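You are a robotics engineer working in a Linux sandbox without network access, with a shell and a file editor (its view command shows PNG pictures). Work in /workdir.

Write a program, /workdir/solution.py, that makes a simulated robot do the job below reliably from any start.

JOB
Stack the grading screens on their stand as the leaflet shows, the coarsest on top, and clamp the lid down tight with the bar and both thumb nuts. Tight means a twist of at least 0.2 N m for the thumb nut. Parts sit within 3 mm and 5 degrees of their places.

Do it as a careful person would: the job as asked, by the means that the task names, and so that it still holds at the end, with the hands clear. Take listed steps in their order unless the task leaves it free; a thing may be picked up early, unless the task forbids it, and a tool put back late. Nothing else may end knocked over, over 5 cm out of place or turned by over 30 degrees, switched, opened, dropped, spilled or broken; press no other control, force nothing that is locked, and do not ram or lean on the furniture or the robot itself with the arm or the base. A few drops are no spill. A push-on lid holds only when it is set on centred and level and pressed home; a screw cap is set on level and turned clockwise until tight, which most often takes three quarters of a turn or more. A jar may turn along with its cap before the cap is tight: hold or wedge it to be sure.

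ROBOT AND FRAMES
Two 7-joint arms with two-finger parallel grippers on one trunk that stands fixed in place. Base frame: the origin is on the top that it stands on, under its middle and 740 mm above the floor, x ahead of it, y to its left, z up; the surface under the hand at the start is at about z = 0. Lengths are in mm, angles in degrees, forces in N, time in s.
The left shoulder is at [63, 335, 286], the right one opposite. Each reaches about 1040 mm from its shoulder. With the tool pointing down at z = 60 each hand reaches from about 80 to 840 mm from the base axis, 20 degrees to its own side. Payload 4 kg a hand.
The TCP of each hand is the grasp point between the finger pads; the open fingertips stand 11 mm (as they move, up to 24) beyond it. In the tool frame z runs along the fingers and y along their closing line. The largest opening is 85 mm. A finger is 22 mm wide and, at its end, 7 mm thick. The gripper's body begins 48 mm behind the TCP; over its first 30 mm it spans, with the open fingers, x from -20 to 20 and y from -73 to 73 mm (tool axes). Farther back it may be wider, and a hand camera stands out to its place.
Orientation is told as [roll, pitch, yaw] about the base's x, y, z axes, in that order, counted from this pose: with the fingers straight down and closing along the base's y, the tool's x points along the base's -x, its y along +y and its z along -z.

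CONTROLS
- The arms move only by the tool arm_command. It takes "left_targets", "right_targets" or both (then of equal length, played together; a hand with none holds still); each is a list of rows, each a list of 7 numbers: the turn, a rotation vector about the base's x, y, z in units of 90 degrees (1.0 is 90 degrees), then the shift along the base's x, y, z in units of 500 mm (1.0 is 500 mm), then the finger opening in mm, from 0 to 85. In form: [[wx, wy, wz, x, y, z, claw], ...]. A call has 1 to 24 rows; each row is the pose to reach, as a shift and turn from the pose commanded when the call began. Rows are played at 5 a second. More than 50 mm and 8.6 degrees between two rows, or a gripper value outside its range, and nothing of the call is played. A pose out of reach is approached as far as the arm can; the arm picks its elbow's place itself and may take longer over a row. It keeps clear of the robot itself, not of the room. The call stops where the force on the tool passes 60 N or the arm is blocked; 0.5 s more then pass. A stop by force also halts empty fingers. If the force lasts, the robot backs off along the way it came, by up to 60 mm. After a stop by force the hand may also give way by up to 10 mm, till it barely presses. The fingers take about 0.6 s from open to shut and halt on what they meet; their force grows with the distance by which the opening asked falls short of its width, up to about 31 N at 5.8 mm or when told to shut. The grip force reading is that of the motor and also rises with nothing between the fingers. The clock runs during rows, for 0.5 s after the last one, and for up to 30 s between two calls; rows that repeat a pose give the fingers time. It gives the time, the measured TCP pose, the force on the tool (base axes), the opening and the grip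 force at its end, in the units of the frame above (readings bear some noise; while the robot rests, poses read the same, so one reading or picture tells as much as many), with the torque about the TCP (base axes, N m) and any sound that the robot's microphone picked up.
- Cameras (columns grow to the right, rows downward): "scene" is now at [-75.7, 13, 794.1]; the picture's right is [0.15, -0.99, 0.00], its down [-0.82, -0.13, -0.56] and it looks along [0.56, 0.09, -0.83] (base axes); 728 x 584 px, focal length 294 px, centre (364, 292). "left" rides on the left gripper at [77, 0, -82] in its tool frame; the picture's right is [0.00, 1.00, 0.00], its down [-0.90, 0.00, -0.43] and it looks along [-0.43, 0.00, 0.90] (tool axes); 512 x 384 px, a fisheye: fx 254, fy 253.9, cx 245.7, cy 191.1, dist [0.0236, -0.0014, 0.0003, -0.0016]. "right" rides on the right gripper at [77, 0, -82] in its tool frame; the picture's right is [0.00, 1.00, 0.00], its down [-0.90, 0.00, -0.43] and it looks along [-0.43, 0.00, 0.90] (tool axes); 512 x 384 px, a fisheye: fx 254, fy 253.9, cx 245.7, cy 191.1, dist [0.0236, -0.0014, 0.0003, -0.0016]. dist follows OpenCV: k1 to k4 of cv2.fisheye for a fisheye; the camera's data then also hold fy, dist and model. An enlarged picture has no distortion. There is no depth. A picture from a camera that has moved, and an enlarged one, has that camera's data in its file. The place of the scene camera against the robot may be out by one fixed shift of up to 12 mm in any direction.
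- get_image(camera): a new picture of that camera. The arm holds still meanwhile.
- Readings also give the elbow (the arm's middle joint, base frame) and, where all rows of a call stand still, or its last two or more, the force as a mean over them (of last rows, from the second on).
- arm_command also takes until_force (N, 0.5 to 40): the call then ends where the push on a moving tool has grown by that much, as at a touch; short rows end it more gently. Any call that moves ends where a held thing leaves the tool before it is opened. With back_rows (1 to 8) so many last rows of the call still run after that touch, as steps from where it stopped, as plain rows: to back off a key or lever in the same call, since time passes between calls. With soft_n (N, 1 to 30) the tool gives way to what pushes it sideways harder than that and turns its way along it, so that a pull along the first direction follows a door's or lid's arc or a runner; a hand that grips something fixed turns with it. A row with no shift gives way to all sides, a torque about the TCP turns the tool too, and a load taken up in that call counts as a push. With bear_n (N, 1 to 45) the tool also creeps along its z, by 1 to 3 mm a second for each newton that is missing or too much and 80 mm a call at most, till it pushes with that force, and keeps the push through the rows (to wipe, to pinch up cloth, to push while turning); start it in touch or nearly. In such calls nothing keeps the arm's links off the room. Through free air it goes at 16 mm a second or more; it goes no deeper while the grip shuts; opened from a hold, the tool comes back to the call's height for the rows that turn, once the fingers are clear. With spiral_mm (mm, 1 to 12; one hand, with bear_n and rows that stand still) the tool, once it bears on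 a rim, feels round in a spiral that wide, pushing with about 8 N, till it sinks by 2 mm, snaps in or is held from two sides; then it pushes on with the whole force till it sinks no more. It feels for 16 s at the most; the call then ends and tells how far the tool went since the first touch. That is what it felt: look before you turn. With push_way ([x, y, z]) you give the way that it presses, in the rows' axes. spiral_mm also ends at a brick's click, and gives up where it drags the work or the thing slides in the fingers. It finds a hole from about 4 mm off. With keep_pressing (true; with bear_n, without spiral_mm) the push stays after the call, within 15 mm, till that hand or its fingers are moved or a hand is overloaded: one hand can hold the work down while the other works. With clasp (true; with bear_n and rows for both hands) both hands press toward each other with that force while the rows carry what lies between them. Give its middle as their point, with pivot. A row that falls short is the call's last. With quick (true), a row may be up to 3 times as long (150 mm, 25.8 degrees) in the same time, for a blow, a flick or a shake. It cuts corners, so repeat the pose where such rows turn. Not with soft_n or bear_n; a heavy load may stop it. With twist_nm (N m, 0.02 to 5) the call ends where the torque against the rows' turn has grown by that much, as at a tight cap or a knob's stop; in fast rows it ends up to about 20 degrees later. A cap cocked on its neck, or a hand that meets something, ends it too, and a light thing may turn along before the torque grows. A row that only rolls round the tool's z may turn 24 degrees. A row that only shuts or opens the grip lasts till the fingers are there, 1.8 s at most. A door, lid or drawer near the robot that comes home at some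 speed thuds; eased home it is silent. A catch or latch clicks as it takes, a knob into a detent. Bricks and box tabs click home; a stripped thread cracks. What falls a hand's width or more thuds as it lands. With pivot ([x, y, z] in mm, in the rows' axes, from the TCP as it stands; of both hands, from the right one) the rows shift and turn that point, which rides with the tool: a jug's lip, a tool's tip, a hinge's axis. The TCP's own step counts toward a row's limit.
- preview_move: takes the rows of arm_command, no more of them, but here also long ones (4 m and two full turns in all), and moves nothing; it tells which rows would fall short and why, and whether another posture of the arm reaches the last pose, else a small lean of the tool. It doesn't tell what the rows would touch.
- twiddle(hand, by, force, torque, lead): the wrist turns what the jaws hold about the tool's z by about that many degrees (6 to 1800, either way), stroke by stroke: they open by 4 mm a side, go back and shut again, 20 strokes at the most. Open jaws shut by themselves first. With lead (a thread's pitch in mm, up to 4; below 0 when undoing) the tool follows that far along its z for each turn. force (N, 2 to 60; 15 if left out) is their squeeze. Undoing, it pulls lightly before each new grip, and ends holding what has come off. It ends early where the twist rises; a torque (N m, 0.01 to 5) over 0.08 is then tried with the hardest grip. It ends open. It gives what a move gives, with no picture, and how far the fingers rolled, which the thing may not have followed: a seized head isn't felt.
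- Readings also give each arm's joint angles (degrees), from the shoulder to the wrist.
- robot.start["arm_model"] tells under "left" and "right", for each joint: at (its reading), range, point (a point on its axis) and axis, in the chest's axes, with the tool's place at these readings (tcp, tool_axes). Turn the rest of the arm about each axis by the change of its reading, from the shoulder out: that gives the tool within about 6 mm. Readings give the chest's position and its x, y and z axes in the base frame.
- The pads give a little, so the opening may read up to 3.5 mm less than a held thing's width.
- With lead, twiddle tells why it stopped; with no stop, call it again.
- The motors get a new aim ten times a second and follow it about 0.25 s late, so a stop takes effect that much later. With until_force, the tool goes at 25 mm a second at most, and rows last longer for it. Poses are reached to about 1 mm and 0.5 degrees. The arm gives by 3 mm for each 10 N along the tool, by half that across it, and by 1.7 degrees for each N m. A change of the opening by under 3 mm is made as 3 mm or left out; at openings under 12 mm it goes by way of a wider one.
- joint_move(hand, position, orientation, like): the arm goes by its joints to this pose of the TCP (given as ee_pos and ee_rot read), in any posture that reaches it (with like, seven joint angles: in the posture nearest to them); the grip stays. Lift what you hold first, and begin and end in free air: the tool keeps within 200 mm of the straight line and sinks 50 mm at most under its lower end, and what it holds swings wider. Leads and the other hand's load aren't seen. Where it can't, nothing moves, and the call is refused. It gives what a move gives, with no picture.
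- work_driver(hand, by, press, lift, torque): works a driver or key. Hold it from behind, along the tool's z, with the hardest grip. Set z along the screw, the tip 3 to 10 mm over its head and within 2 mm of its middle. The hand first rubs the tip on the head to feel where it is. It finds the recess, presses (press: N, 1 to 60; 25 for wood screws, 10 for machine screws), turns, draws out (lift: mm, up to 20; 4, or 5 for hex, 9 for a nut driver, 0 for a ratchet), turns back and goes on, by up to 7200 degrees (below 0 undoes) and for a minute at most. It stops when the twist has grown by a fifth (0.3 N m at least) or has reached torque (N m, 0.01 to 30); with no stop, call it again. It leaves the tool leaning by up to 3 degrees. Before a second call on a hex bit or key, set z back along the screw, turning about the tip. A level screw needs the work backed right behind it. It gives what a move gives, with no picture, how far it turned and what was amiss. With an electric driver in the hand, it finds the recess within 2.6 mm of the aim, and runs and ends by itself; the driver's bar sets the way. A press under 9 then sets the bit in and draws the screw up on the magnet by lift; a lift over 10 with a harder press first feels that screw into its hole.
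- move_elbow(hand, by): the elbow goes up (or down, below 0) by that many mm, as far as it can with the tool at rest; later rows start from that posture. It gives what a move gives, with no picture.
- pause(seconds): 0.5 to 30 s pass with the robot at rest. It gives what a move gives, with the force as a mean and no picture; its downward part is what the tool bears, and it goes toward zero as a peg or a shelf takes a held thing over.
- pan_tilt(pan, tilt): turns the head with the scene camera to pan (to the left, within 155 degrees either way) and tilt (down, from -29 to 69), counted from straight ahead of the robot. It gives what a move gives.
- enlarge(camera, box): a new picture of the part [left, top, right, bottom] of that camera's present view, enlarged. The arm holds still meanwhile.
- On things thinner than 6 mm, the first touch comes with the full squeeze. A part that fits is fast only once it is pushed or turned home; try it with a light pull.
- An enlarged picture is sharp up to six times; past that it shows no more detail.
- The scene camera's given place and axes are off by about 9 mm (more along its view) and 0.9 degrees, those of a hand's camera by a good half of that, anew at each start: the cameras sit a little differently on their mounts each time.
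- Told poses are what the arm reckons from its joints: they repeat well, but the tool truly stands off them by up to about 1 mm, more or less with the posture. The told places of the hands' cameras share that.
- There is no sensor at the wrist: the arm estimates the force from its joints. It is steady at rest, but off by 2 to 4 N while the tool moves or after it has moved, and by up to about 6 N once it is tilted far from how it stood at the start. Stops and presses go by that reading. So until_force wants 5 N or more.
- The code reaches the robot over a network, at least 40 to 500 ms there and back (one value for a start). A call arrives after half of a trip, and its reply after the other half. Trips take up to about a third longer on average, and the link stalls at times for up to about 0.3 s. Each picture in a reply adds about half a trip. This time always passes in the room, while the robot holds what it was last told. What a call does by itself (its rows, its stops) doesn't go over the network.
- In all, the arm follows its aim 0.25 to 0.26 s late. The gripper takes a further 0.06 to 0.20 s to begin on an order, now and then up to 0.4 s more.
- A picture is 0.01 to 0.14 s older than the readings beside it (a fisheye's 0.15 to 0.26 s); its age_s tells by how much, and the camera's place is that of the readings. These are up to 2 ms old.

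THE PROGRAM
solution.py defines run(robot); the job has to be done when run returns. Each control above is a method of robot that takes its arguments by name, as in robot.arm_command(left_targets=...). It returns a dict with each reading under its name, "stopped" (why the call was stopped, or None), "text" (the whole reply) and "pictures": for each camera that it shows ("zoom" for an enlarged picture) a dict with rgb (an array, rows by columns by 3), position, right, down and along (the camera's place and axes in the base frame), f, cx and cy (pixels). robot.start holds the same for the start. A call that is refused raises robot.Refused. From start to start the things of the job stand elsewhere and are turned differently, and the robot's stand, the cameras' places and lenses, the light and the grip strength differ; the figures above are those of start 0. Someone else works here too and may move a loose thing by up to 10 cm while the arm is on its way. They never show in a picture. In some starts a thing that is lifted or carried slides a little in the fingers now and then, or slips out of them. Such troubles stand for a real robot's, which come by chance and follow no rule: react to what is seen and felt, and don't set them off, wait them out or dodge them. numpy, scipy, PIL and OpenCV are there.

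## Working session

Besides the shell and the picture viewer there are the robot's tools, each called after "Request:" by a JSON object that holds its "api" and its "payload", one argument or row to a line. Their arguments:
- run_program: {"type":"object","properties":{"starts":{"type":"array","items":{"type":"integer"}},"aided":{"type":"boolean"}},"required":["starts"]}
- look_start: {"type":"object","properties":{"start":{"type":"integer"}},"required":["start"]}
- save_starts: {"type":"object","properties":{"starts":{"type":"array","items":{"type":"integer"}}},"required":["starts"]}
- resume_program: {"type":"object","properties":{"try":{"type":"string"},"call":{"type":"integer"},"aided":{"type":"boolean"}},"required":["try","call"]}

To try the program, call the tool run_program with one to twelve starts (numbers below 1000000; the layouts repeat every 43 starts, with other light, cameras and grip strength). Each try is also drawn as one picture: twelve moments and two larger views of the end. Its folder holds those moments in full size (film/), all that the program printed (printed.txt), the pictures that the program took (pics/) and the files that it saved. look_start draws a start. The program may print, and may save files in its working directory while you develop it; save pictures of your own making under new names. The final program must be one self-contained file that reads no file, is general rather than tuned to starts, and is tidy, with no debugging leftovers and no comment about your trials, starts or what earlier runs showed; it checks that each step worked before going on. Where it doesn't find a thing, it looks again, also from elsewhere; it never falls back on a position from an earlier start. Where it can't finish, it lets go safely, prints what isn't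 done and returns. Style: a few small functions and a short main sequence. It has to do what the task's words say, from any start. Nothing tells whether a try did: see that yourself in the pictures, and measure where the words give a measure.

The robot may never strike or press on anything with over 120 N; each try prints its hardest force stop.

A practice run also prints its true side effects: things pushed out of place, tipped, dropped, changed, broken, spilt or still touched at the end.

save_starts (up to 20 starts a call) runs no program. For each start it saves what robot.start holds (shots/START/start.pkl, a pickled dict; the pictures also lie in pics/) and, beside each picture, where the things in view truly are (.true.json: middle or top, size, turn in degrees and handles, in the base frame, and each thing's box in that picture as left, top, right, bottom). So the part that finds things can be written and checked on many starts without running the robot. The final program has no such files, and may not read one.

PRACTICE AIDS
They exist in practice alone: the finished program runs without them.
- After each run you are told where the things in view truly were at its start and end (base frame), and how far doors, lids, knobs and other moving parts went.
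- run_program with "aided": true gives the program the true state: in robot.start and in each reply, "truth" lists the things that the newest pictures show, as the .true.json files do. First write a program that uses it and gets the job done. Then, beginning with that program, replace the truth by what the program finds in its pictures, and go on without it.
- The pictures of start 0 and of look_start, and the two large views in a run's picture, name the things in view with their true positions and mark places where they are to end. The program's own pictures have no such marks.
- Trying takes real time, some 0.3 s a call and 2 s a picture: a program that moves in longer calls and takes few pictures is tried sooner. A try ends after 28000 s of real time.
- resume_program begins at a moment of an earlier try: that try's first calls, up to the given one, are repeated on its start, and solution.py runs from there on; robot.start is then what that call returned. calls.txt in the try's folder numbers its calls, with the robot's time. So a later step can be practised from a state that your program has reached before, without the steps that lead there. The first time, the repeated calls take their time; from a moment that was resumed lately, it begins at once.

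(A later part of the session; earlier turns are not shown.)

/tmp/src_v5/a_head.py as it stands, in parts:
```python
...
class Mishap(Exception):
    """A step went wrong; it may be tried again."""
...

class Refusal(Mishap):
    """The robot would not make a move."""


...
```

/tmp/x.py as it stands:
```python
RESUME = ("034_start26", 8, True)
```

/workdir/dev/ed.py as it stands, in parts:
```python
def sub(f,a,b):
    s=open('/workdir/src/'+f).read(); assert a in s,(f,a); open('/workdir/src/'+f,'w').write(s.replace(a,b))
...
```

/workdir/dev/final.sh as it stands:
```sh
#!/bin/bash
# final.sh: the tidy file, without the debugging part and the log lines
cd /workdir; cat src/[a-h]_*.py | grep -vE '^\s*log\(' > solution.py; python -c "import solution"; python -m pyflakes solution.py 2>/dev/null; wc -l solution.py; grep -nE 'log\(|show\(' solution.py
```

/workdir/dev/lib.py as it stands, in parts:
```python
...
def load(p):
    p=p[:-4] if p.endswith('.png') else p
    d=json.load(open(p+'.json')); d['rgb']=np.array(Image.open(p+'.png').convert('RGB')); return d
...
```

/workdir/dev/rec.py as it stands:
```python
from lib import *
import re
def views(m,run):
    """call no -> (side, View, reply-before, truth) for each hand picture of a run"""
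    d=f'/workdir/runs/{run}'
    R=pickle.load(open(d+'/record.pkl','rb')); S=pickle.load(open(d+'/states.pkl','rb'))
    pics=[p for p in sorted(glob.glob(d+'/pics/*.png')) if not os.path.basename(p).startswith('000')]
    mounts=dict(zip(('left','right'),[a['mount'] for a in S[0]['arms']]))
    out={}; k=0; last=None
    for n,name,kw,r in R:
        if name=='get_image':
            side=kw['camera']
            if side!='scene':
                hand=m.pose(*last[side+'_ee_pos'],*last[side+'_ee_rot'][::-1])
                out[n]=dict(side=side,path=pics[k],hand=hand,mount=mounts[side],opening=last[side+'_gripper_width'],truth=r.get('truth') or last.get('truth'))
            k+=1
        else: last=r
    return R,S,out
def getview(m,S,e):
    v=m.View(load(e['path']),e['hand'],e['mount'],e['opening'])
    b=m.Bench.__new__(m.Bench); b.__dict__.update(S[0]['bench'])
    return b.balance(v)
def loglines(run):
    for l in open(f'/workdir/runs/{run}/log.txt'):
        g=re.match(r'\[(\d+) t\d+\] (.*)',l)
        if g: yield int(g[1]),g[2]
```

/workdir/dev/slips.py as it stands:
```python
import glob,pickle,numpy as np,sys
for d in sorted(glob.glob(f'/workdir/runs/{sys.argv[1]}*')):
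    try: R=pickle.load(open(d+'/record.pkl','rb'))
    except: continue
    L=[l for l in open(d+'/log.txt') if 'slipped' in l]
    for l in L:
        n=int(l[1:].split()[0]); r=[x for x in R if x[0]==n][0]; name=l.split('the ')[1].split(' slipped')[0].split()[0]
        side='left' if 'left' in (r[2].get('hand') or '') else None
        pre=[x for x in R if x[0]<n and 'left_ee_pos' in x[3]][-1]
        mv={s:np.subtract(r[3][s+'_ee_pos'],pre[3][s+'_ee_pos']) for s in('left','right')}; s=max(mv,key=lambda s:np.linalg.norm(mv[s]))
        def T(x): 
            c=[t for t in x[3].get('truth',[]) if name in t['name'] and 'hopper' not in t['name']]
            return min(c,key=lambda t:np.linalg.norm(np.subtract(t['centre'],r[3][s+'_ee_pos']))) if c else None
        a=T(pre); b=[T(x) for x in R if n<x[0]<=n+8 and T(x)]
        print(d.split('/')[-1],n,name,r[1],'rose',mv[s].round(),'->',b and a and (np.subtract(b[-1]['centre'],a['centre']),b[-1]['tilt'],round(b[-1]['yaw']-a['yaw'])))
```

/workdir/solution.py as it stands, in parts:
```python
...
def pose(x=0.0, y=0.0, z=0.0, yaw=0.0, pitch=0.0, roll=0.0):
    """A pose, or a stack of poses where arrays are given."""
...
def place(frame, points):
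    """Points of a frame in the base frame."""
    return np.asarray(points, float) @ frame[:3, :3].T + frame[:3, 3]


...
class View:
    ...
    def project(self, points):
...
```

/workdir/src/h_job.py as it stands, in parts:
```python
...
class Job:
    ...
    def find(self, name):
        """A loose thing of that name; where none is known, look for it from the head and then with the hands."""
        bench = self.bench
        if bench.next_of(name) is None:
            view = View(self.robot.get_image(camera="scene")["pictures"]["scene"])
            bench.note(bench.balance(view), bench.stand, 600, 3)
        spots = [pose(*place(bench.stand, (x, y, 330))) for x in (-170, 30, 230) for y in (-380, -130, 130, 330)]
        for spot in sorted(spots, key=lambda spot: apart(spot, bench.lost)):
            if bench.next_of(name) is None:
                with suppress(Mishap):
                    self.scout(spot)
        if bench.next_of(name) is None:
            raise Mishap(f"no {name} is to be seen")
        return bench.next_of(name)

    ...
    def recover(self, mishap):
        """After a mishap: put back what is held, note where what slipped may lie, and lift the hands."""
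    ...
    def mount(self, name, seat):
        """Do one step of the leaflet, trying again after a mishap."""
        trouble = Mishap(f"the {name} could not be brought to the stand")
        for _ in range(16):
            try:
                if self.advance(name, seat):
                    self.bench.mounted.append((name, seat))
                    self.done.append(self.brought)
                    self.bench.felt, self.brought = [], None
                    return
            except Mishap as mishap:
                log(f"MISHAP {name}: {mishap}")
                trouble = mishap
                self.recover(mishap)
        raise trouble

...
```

View /workdir/runs/036_start63/film.png

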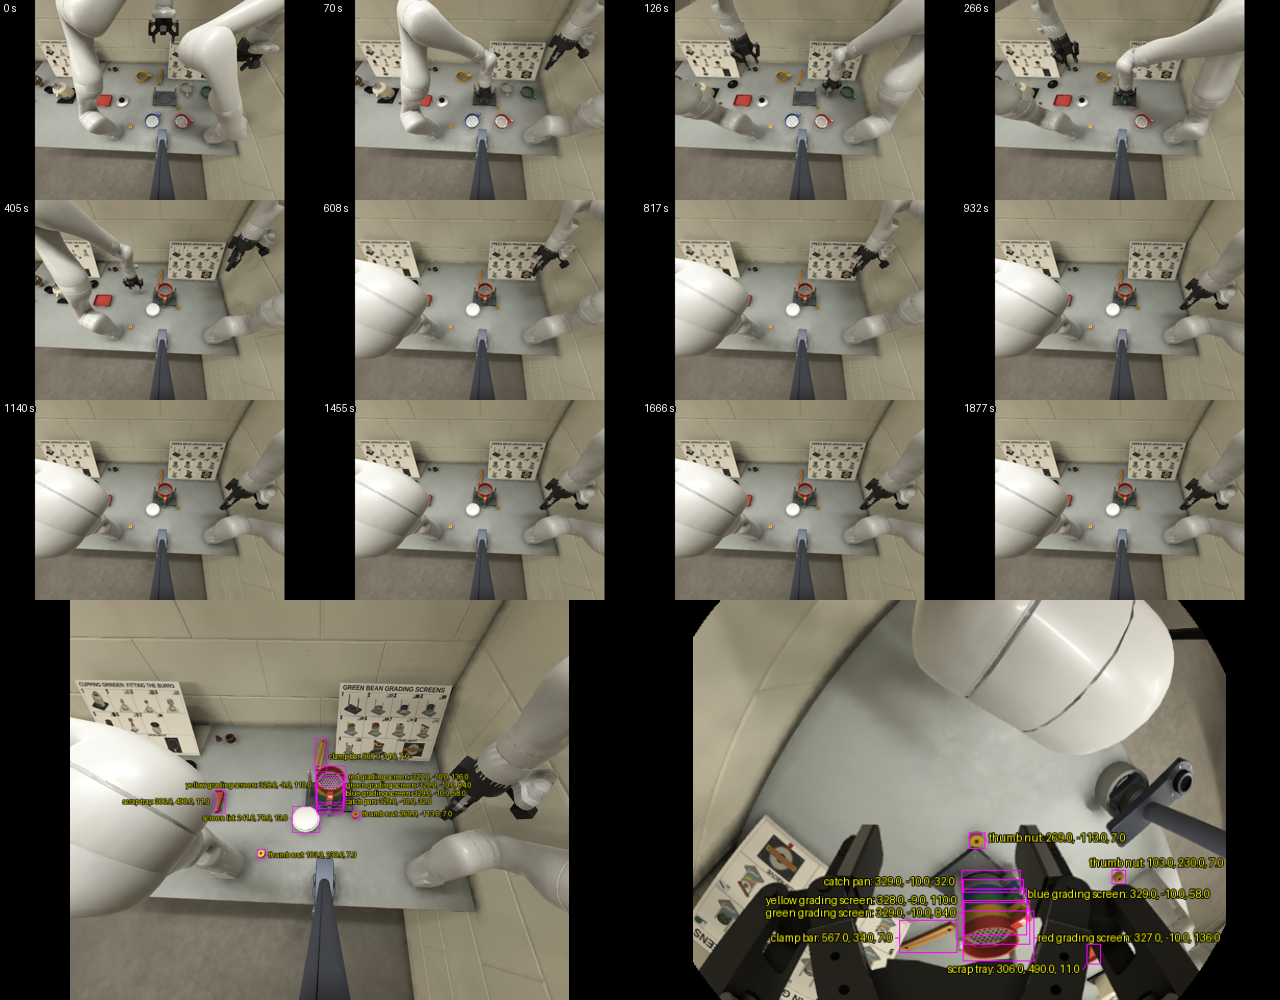

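```bash
cd /workdir; grep -n "STEP 5" -A10 runs/036_start63/log.txt | cut -c1-200; python - <<'E'
import pickle,numpy as np
R=pickle.load(open('runs/036_start63/record.pkl','rb'))
for n,name,kw,r in R:
    if 176<=n<=192:
        t=[(t['centre'],t.get('tilt'),t['yaw']) for t in r.get('truth',[]) if t['name']=='screen lid']
        print(n,name,r.get('left_ee_pos'),r.get('left_ee_rot'),r.get('left_gripper_width'),r.get('stopped'),r.get('heard'),t)
print([t for n,name,kw,r in R if n==187 or n==188 for t in r.get('truth',[]) if t['name']=='screen lid'])
E
python - <<'E'
import sys; sys.path.insert(0,'/workdir/dev')
from rec import *
import solution as m
R,S,V=views(m,'036_start63'); print([(n,e['path'][-14:]) for n,e in V.items() if 170<n<235])
E
```

```text
45:[163 t354] STEP 5 lid
46-[163 t354] take lid right True -3.90 (309.8 329.1 33.9 | 135.0 0.0 0.0) (346.0 -9.9 178.8 | 150.0 -0.1 0.1)
47-[170 t367] inspect lid True (312.1 334.0 -1.2 | -0.0 0.0 0.0) 0.84 0.76 False
48-[170 t367] take lid left True -4.90 (314.7 335.5 34.4 | -150.0 -10.0 -0.0) (348.3 -11.9 181.4 | 150.0 -10.0 0.0)
49-[177 t382] inspect lid True (312.8 334.6 -0.1 | -0.0 -0.0 0.0) 0.86 0.92 False
50-[180 t389] gripped 43.50 (0.2 -0.2 0.0 | 0.1 -0.0 0.0)
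51-[183 t396]   STOP joint_move stopped (left hand): the held thing left the tool; the commanded pose is now the measured one
52-[183 t396]   HEARD thud
53-[183 t396] MISHAP lid: the lid slipped out of the fingers
54-[184 t398] take lid left True -0.70 (374.5 213.4 33.9 | -175.4 0.0 0.0) (345.8 -10.4 179.8 | 150.0 0.0 0.0)
55-[188 t403] inspect lid False (372.9 212.7 -0.1 | -175.4 0.0 -0.0) 0.00 0.16 False
176 pause [314.7, 335.3, 114.4] [0.0, -9.9, -149.9] 64.5 None None [([312.0, 334.0, 12.0], 0, -20.0)]
177 get_image None None None None None [([312.0, 334.0, 12.0], 0, -20.0)]
178 arm_command [315.5, 336.2, 115.9] [0.0, -9.9, -149.9] 64.5 None None [([312.0, 334.0, 12.0], 0, -20.0)]
179 arm_command [315.2, 336.2, 35.3] [0.0, -10.0, -149.9] 64.5 None None [([312.0, 334.0, 12.0], 0, -20.0)]
180 arm_command [315.1, 336.2, 35.5] [0.0, -10.0, -149.9] 43.5 None None [([312.0, 335.0, 12.0], 0, -20.0)]
181 arm_command [315.1, 336.5, 116.3] [-0.1, -10.0, -149.9] 43.5 None None [([312.0, 335.0, 93.0], 0, -20.0)]
182 joint_move [314.8, 335.7, 300.2] [-0.2, -10.0, -149.8] 43.5 None None [([312.0, 334.0, 277.0], 0, -20.0)]
183 joint_move [377.7, 213.5, 295.3] [-0.2, -10.4, -175.4] 0.0 stopped (left hand): the held thing left the tool; the commanded pose is now the measured one thud [([243.0, 91.0, 19.0], 162, 148.0)]
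184 arm_command [378.3, 216.7, 295.5] [-0.2, -10.3, -175.0] 64.0 None None [([241.0, 78.0, 13.0], 177, 162.0)]
185 arm_command [378.3, 216.7, 295.5] [-0.2, -10.3, -175.0] 64.0 None None [([241.0, 78.0, 13.0], 177, 162.0)]
186 joint_move [375.0, 212.9, 113.9] [0.0, 0.0, -175.5] 64.0 None None [([241.0, 78.0, 13.0], 177, 162.0)]
187 pause [375.0, 213.0, 114.0] [0.0, 0.0, -175.5] 64.0 None None [([241.0, 78.0, 13.0], 177, 162.0)]
188 get_image None None None None None [([241.0, 78.0, 13.0], 177, 162.0)]
189 get_image None None None None None [([241.0, 78.0, 13.0], 177, 162.0)]
190 joint_move [255.6, 120.1, 330.5] [0.3, 0.2, -179.9] 64.0 None None [([241.0, 78.0, 13.0], 177, 162.0)]
191 pause [255.8, 120.2, 330.1] [0.3, 0.1, -179.8] 64.0 None None [([241.0, 78.0, 13.0], 177, 162.0)]
192 get_image None None None None None [([241.0, 78.0, 13.0], 177, 162.0)]
[{'name': 'screen lid', 'centre': [241.0, 78.0, 13.0], 'size': [104.0, 104.0, 24.0], 'yaw': 162.0, 'tilt': 177, 'foot_top_z': [-2.0, 28.0]}, {'name': 'screen lid', 'centre': [241.0, 78.0, 13.0], 'size': [104.0, 104.0, 24.0], 'yaw': 162.0, 'tilt': 177, 'foot_top_z': [-2.0, 28.0]}]
[(177, 's/211_left.png'), (188, 's/223_left.png'), (192, 's/227_left.png'), (195, 's/230_left.png'), (198, 's/233_left.png'), (201, 's/236_left.png'), (205, 's/241_left.png'), (213, 's/250_left.png'), (216, '/253_right.png'), (219, '/256_right.png'), (222, '/260_right.png'), (225, '/263_right.png'), (228, '/266_right.png'), (231, '/270_right.png')]
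```

```bash
cd /workdir; python dev/slips.py 0 2>&1 | cut -c1-150; ls -d runs/0*/ | wc -l; ls runs/*/record.pkl | wc -l
```

```text
Traceback (most recent call last):
  File "/workdir/dev/slips.py", line 5, in <module>
    L=[l for l in open(d+'/log.txt') if 'slipped' in l]
                  ~~~~^^^^^^^^^^^^^^
FileNotFoundError: [Errno 2] No such file or directory: '/workdir/runs/011_start0/log.txt'
130
106
```

```bash
cd /workdir; sed -i "s/^    try: R=pickle.load(open(d+'\/record.pkl','rb'))/    try: R=pickle.load(open(d+'\/record.pkl','rb')); open(d+'\/log.txt')/" dev/slips.py; sed -i "s/'rose',mv\[s\].round()/'z',round(pre[3][s+'_ee_pos'][2]),'rose',mv[s].round()/" dev/slips.py; python dev/slips.py 0 2>&1 | cut -c1-150; grep -h "hold (" runs/0[23]*/log.txt | python -c "
import sys,re,numpy as np
A=np.array([[float(v) for v in re.findall(r'-?\d+\.\d+',l.split('hold')[1])] for l in sys.stdin])
print(len(A)); b=A[(np.abs(A[:,:3]).max(1)>3)|(np.abs(A[:,3:6]).max(1)>3)|(A[:,6]<0.55)]; print(b)"
```

```text
018_start10 267 nut arm_command z 27 rose [ 0.  0. 66.] -> (array([4., 3., 0.]), 0, -3)
018_start12 118 yellow arm_command z 28 rose [-0. -0. 60.] -> (array([2., 4., 0.]), 0, -1)
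018_start12 307 nut arm_command z 26 rose [ 0.  0. 43.] -> (array([  4., -17.,   0.]), 90, 185)
018_start13 180 lid arm_command z 34 rose [-0.  1. 55.] -> (array([1., 2., 0.]), 0, 4)
018_start4 92 blue arm_command z 28 rose [-0.  0. 81.] -> (array([ 8., 13.,  0.]), 0, -2)
018_start4 148 yellow arm_command z 38 rose [ 0.  1. 52.] -> (array([0., 0., 0.]), 0, 1)
018_start5 218 nut arm_command z 25 rose [-1.  0. 79.] -> (array([ 1., -1.,  0.]), 0, -9)
018_start6 198 bar arm_command z 26 rose [-1.  0. 51.] -> (array([0., 1., 0.]), 0, 5)
018_start9 173 lid arm_command z 34 rose [ 0. -1. 62.] -> (array([3., 3., 0.]), 0, 0)
019_start12 41 nut arm_command z 25 rose [ 0. -0. 46.] -> (array([-1.,  0.,  0.]), 180, -1)
023_start17 139 yellow arm_command z 27 rose [ 0.  0. 75.] -> (array([-8., -3.,  0.]), 0, 5)
023_start17 238 bar arm_command z 25 rose [ 0.  0. 80.] -> (array([-17.,  20.,   0.]), 0, -18)
023_start17 251 bar arm_command z 25 rose [-0.  1. 66.] -> (array([-1.,  6.,  0.]), 0, 1)
023_start19 136 yellow arm_command z 28 rose [ 1.  1. 46.] -> (array([ 3., -2.,  0.]), 0, 1)
023_start19 294 nut arm_command z 26 rose [-0. -0. 68.] -> (array([-2.,  2.,  0.]), 0, 23)
024_start43 98 green arm_command z 29 rose [ 1.  0. 52.] -> (array([ 2., -2.,  0.]), 0, 0)
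024_start44 150 red joint_move z 108 rose [10. 33. 43.] -> (array([ 95.,   2., -81.]), 0, 27)
024_start45 212 nut joint_move z 106 rose [-4.  8. 10.] -> (array([-10.,   8., -79.]), 0, -2)
024_start46 29 pan joint_move z 108 rose [-23.   4. 104.] -> (array([-28.,  14., -81.]), 0, -21)
024_start53 100 green arm_command z 30 rose [ 0.  1. 69.] -> (array([-9.,  8.,  0.]), 0, -4)
024_start54 147 red arm_command z 28 rose [-0. -0. 49.] -> (array([-4.,  0.,  0.]), 0, 0)
024_start54 157 red arm_command z 28 rose [-1. -0. 68.] -> (array([-6.,  0.,  0.]), 0, 0)
024_start54 167 red arm_command z 28 rose [-1.  0. 57.] -> (array([-5., -2.,  0.]), 0, 1)
025_start61 28 pan joint_move z 109 rose [-42.  12.  35.] -> (array([  6.,  28., -79.]), 0, -7)
025_start62 219 bar arm_command z 27 rose [-0. -0. 69.] -> (array([15., -1.,  0.]), 0, -9)
030_start14 103 green arm_command z 28 rose [-0.  0. 49.] -> (array([1., 1., 0.]), 0, 1)
030_start17 168 yellow arm_command z 28 rose [ 0.  0. 49.] -> (array([-2.,  0.,  0.]), 0, 0)
030_start17 334 nut joint_move z 108 rose [-23.  87. -15.] -> (array([ -5.,  40., -80.]), 180, -43)
030_start54 122 yellow arm_command z 27 rose [ 0.  1. 60.] -> (array([ 4., -1.,  0.]), 0, 1)
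030_start61 238 nut joint_move z 105 rose [13. -5. 87.] -> (array([-11.,  83., -80.]), 180, -201)
031_start100 177 red joint_move z 108 rose [ 2. 10. 34.] -> (array([-17.,  42., -81.]), 0, -6)
031_start17 139 yellow arm_command z 28 rose [ 0.  0. 57.] -> (array([-5.,  1.,  0.]), 0, 1)
031_start17 201 lid arm_command z 34 rose [-0.  0. 49.] -> (array([ 2., -1.,  0.]), 0, 5)
031_start93 163 lid arm_command z 36 rose [-0. -1. 57.] -> (array([ 0., -1.,  0.]), 0, -2)
031_start94 78 blue arm_command z 28 rose [ 0.  0. 45.] -> (array([ 0., -2.,  0.]), 0, 1)
031_start94 345 nut arm_command z 25 rose [ 0. -0. 74.] -> (array([1., 5., 0.]), 0, 0)
031_start99 98 green arm_command z 29 rose [-0. -0. 58.] -> (array([ 2., -2.,  0.]), 0, 0)
032_start100 73 blue arm_command z 27 rose [-0.  0. 80.] -> (array([10.,  3.,  0.]), 0, 3)
032_start100 130 yellow arm_command z 27 rose [ 1. -1. 53.] -> (array([-1., -2.,  0.]), 0, 0)
032_start104 43 pan arm_command z 30 rose [ 0. -1. 56.] -> (array([3., 0., 0.]), 0, 0)
032_start94 97 green arm_command z 27 rose [ 0. -1. 44.] -> (array([1., 0., 0.]), 0, -1)
032_start94 263 nut arm_command z 25 rose [-0. -0. 61.] -> (array([ 4., -1.,  0.]), 0, 5)
036_start63 183 lid joint_move z 300 rose [  63. -122.   -5.] -> (array([ -71., -256., -264.]), 177, 182)
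036_start65 317 nut arm_command z 25 rose [-0.  0. 48.] -> (array([2., 4., 0.]), 0, 15)
036_start67 124 green arm_command z 28 rose [ 0. -0. 80.] -> (array([2., 3., 0.]), 0, -3)
036_start67 132 green arm_command z 29 rose [-1.  0. 46.] -> (array([-1.,  2.,  0.]), 0, 0)
036_start73 81 blue arm_command z 26 rose [ 0.  0. 58.] -> (array([5., 5., 0.]), 0, 1)
1460
[[ -0.4    0.    -6.5   -0.     0.6    0.1    0.89]
 [ -0.4    0.    -6.5   -0.     0.6    0.1    0.94]
 [ -0.7    0.    -3.7   -0.     1.1    0.     0.91]
 [ -0.4   -0.1   -4.1    0.1   -0.1    0.     0.93]
 [ -0.4   -0.1   -4.     0.1   -0.1    0.     0.95]
 [ -0.4   -0.1   -4.     0.1   -0.1    0.1    0.91]
 [  1.1    0.1   -3.9   -0.    -1.7    0.1    0.96]
 [ -0.1   -0.1   -4.    -0.    -0.2    0.     0.92]
 [  2.     0.4   -7.4   -0.    -5.2   -0.1    0.95]
 [  1.3   -0.    -5.9    0.2   -4.     0.1    0.96]
 [  0.2   -0.1   -4.2    0.    -0.3    0.     0.95]
 [ -1.4   -0.4    0.3    0.1    2.1   -0.1    0.44]
 [  1.3   -0.1   -5.9   -0.1   -4.     0.1    0.97]
 [  0.3   -0.4   -8.6   -0.    -0.5   -0.1    0.77]
 [  0.3    0.1   -3.3    0.    -0.1    0.     0.99]
 [  2.4    0.    -5.5   -0.    -2.1   -0.     0.92]
 [ -0.8   -0.    -0.2    0.1   -3.2   -0.     0.9 ]
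 [  0.8   -0.2   -4.4    0.1   -3.8   -0.1    0.97]
 [ -0.1   -0.1   -6.2    0.     0.1   -0.1    0.73]
 [  1.1   -0.1   -5.9    0.1   -5.    -0.1    0.75]
 [  1.1   -0.    -5.5    0.    -4.7   -0.     0.98]
 [ -1.     0.    -0.1   -0.1   -3.1    0.2    0.88]
 [  0.2    0.3   -3.2   -0.2   -4.7    0.     0.64]
 [  0.1    0.     4.    -0.     3.7   -0.     0.98]
 [ -0.4   -1.3   -4.3   -0.    -0.4    0.     0.82]
 [  1.3    0.1   -6.2   -0.1   -4.3   -0.     0.94]
 [ -1.1    0.1   -0.2    0.    -3.5   -0.     0.88]
 [ -1.1    0.    -0.2   -0.1   -3.1    0.     0.88]
 [  1.1   -0.    -5.5    0.2   -4.5   -0.1    0.97]
 [  0.     0.1   -3.8    0.     0.    -0.     0.94]
 [  1.3    0.1   -4.1   -0.    -1.3   -0.     0.92]
 [  0.9   -0.1   -3.     0.1   -3.2   -0.     0.97]
 [  1.1    0.1   -5.4   -0.1   -4.4   -0.1    0.97]
 [  1.5   -0.1   -5.3    0.    -3.     0.     0.91]
 [  1.1   -0.    -5.3    0.    -4.9    0.1    0.94]
 [  2.1    0.   -10.    -0.1   -8.    -0.     0.9 ]
 [  1.    -0.2   -4.9    0.    -3.7   -0.     0.93]
 [  2.3    0.2   -6.2   -0.    -1.6    0.1    0.9 ]
 [  2.4    0.3   -5.4   -0.1   -1.9    0.     0.61]
 [  2.1   -0.    -5.9    0.    -3.5    0.1    0.83]
 [  0.8   -0.1   -3.8    0.    -2.9    0.1    0.85]
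 [  0.6    0.1   -3.3   -0.1   -2.4    0.1    0.95]
 [  1.3   -0.    -4.2    0.    -1.2    0.     0.94]
 [  0.8    0.1   -5.3    0.    -4.3    0.     0.92]
 [ -0.     0.1   -3.6   -0.1   -0.4   -0.     0.91]
 [  1.8   -0.    -4.9    0.     0.1   -0.     0.88]
 [  1.1   -0.2   -8.4    0.1    1.6   -0.     0.67]
 [  0.1   -0.     4.4    0.     2.4   -0.1    0.67]
 [  1.1   -0.2   -3.7    0.    -2.4   -0.     0.94]
 [  1.    -0.1   -5.2    0.    -4.7   -0.     0.97]
 [  1.2   -0.1   -5.7   -0.    -3.7    0.     0.92]
 [  0.    -0.    -4.1    0.     0.    -0.     0.98]
 [ -0.9   -0.    -0.1    0.    -3.1    0.     0.89]
 [ -1.1    0.    -0.2   -0.    -3.3    0.     0.91]
 [  0.7   -0.    -6.5    0.    -0.3    0.     0.84]
 [  1.2    0.2   -5.2   -0.1   -5.1    0.     0.8 ]
 [  1.9    0.    -5.7   -0.    -3.6    0.     0.78]
 [  1.1   -0.1   -5.4   -0.1   -3.4   -0.1    0.71]
 [  1.2    0.    -5.5   -0.2   -3.7    0.     0.9 ]
 [  0.7    0.2   -5.4   -0.2   -3.9    0.     0.91]
 [ -1.    -0.    -0.1   -0.    -3.2   -0.     0.87]
 [  1.    -0.1   -4.8    0.1   -4.    -0.1    0.91]
 [  1.3   -0.    -5.8   -0.    -1.7   -0.     0.94]
 [  0.6    0.1   -5.1   -0.    -1.8    0.1    0.76]
 [ -0.7   -0.3   -5.1    0.     0.5   -0.1    0.88]
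 [  0.     0.2   -8.1   -0.1    0.6   -0.     0.63]
 [  0.5   -0.2    4.5    0.    -0.2   -0.     0.71]
 [ -0.4    0.    -3.4    0.     0.7   -0.     0.97]
 [  1.2    0.2   -5.6   -0.    -2.9   -0.2    0.93]
 [  2.8    1.4  -12.3   -0.4   -3.2    0.3    0.56]
 [  0.7   -0.1   -4.7    0.1   -4.1   -0.     0.92]
 [  1.4   -0.1   -5.5    0.    -1.4   -0.1    0.92]
 [  0.    -0.1   -5.6   -0.     0.     0.     0.91]]
```

```bash
cd /workdir; cat > /tmp/tabs.py <<'E'
import sys; sys.path.insert(0,'/workdir/dev')
from rec import *
import solution as m, cv2
cols=[]
for s in range(63,75):
    run=f'036_start{s}'; R,S,V=views(m,run); got={}
    for n,l in loglines(run):
        g=re.match(r'inspect (\w+) screen True \((.*?)\)',l)
        if g and n in V:
            a=list(map(float,g[2].replace('|','').split())); w=m.pose(*a); v=getview(m,S,V[n])
            x,y=np.meshgrid(np.arange(-55,92,0.8),np.arange(-40,40,0.8),indexing='ij')
            P=m.place(w,np.dstack([x,y,np.where(x>52,22,4)]))
            got[g[1]]=cv2.remap(v.picture['rgb'],v.project(P).astype(np.float32),None,cv2.INTER_CUBIC)
    cols.append(np.vstack([got[c] for c in ('red','yellow','green','blue')]))
Image.fromarray(np.hstack(cols)).save('/tmp/m3.png')
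E
python /tmp/tabs.py
```

```text
(no output)
```

View /tmp/m3.png

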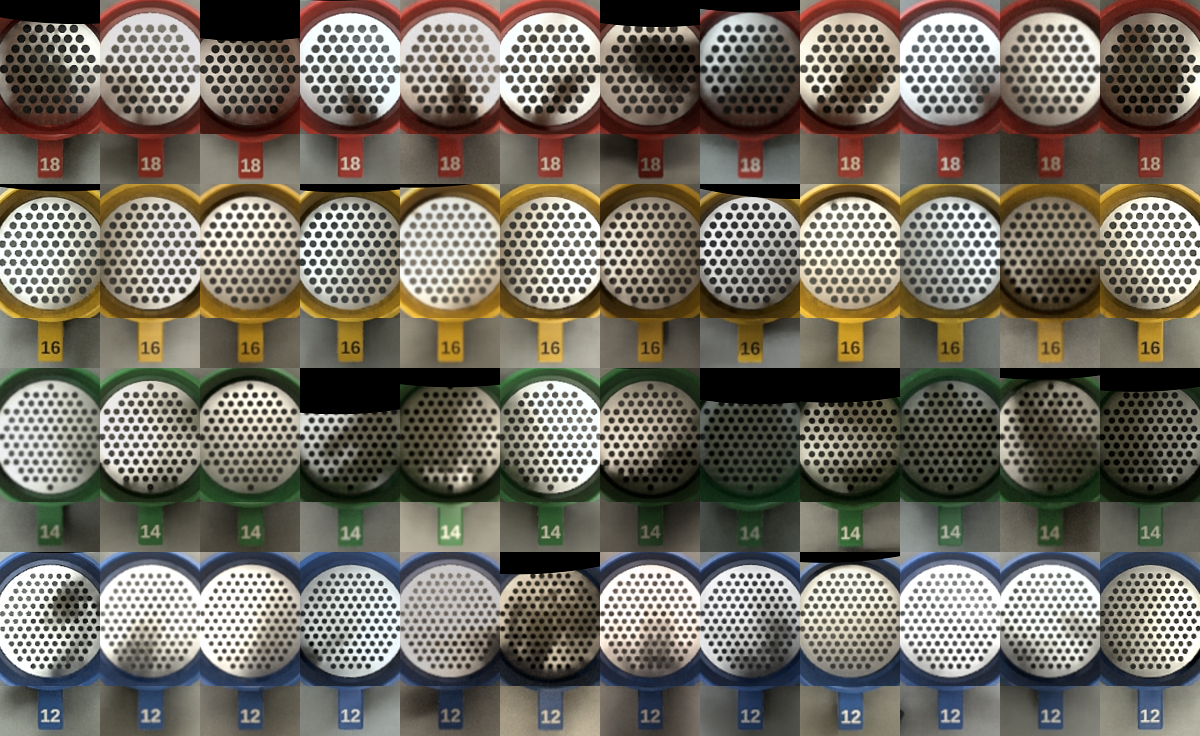

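```bash
cd /workdir; grep -c "is to be seen" runs/*/log.txt | grep -v ":0"; for r in $(grep -l "is to be seen" runs/*/log.txt); do echo $r; tail -1 $(dirname $r)/printed.txt | cut -c1-150; done
```

```text
runs/024_start56/log.txt:15
runs/030_start61/log.txt:14
runs/036_start63/log.txt:14
runs/024_start56/log.txt
Not done: yellow screen, red screen, lid, bar, nut, nut, because no yellow screen is to be seen.
runs/030_start61/log.txt
Not done: nut, tightening, because no nut is to be seen.
runs/036_start63/log.txt
Not done: lid, bar, nut, nut, tightening, because no lid is to be seen.
```

```bash
cd /workdir; python - <<'E'
import sys; sys.path.insert(0,'dev')
from ed import sub
sub('a_head.py','''class Refusal(Mishap):''','''class Missing(Mishap):
    """A whole search did not show a part."""


class Refusal(Mishap):''')
sub('h_job.py','raise Mishap(f"no {name} is to be seen")','raise Missing(f"no {name} is to be seen")')
sub('h_job.py','''                trouble = mishap
                self.recover(mishap)
''','''                if isinstance(mishap, Missing) and isinstance(trouble, Missing):
                    raise
                trouble = mishap
                self.recover(mishap)
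''')
E
echo 'RESUME = ("036_start63", 5, True)' > /tmp/x.py; dev/build.sh /tmp/x.py; tail -1 solution.py
```

```text
RESUME = ("036_start63", 5, True)
```

Request:
{"api": "resume_program", "payload": {
  "try": "036_start63",
  "call": 187,
  "aided": true
}}

```text
start 63: the program ran to its end; ended at 593 s after 78 calls; force stops 0; side effects: none; picture: runs/037_start63/film.png
truly, at the start (base frame, mm): catch pan middle [431.0, -195.0, 16.0], turned -93.0 degrees; blue grading screen middle [163.0, 66.0, 16.0], turned 48.0 degrees; green grading screen middle [401.0, -373.0, 16.0], turned -43.0 degrees; yellow grading screen middle [561.0, 182.0, 16.0], turned 13.0 degrees; red grading screen middle [157.0, -155.0, 16.0], turned 6.0 degrees; screen lid middle [312.0, 334.0, 12.0], turned -20.0 degrees; clamp bar middle [567.0, 34.0, 7.0], turned 174.0 degrees; thumb nut middle [103.0, 230.0, 7.0], turned 33.0 degrees; thumb nut middle [269.0, -113.0, 7.0], turned -44.0 degrees
truly, at the end (base frame, mm): catch pan middle [329.0, -10.0, 32.0], turned -90.0 degrees; blue grading screen middle [329.0, -10.0, 58.0], turned -90.0 degrees; green grading screen middle [329.0, -10.0, 84.0], turned -89.0 degrees; yellow grading screen middle [328.0, -9.0, 110.0], turned -91.0 degrees; red grading screen middle [327.0, -10.0, 136.0], turned -90.0 degrees; screen lid middle [241.0, 78.0, 13.0], turned 162.0 degrees; clamp bar middle [567.0, 34.0, 7.0], turned 174.0 degrees; thumb nut middle [103.0, 230.0, 7.0], turned 33.0 degrees; thumb nut middle [269.0, -113.0, 7.0], turned -44.0 degrees; grading leaflet middle [646.0, -245.0, 133.0], turned -91.0 degrees; worn ring burr middle [646.0, 470.0, 11.0], turned -90.0 degrees; worn cone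 burr middle [646.0, 530.0, 11.0], turned -90.0 degrees; hopper lid middle [466.0, 630.0, 14.0], turned -90.0 degrees; scrap tray middle [306.0, 490.0, 11.0], turned -90.0 degrees
[39 t500] MISHAP lid: no lid is to be seen
[78 t593] MISHAP lid: no lid is to be seen
Traceback (most recent call last):
  File "solution.py", line 1391, in run
    experiment(resumed(spy)) if RESUME else real_run(spy)
    ~~~~~~~~~~^^^^^^^^^^^^^^
  File "solution.py", line 1384, in experiment
    job.mount(name, seat)
    ~~~~~~~~~^^^^^^^^^^^^
  File "solution.py", line 1354, in snap_mount
    real_mount(job, name, seat)
    ~~~~~~~~~~^^^^^^^^^^^^^^^^^
  File "solution.py", line 1266, in mount
    if self.advance(name, seat):
       ~~~~~~~~~~~~^^^^^^^^^^^^
  File "solution.py", line 1254, in advance
    self.handle(*first or (self.find(name), seat), shift=bool(first))
                           ~~~~~~~~~^^^^^^
  File "solution.py", line 1060, in find
    raise Missing(f"no {name} is to be seen")
<run_path>.Missing: no lid is to be seen
```

```bash
cd /workdir; dev/final.sh; awk 'length>120{print FNR": "length}' solution.py; diff /tmp/final_v1.py solution.py; md5sum solution.py; cp solution.py /tmp/final_v2.py
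```

```text
1292 solution.py
683:            warmth = np.log(rgb[..., 0] / rgb[..., 2])
26a27,30
> class Missing(Mishap):
>     """A whole search did not show a part."""
> 
> 
732c736,737
<             hits = sorted(filter(self.could_lie, hits), key=lambda hit: -hit.score)
---
>             # Seen face on, a nut on its rim passes for a flat one; a flat one hardly passes for one on its rim.
>             hits = sorted(filter(self.could_lie, hits), key=lambda hit: -hit.score - 0.13 * (hit.shape is NUT_ON_RIM))
1050c1055
<             raise Mishap(f"no {name} is to be seen")
---
>             raise Missing(f"no {name} is to be seen")
1126c1131,1133
<         thing.pose, thing.top = where if where[2, 2] > 0.5 else flat(where), where[:3, 2] * thing.top[2]
---
>         thing.pose, thing.top = where, where[:3, 2] * thing.top[2]
>         if where[2, 2] < 0.5:
>             thing.pose, thing.shape = flat(where @ pose(z=7)) @ pose(yaw=90), NUT_ON_RIM
1252a1260,1261
>                 if isinstance(mishap, Missing) and isinstance(trouble, Missing):
>                     raise
fd9951b7ffb3da525b65776c15c6d766  solution.py
```

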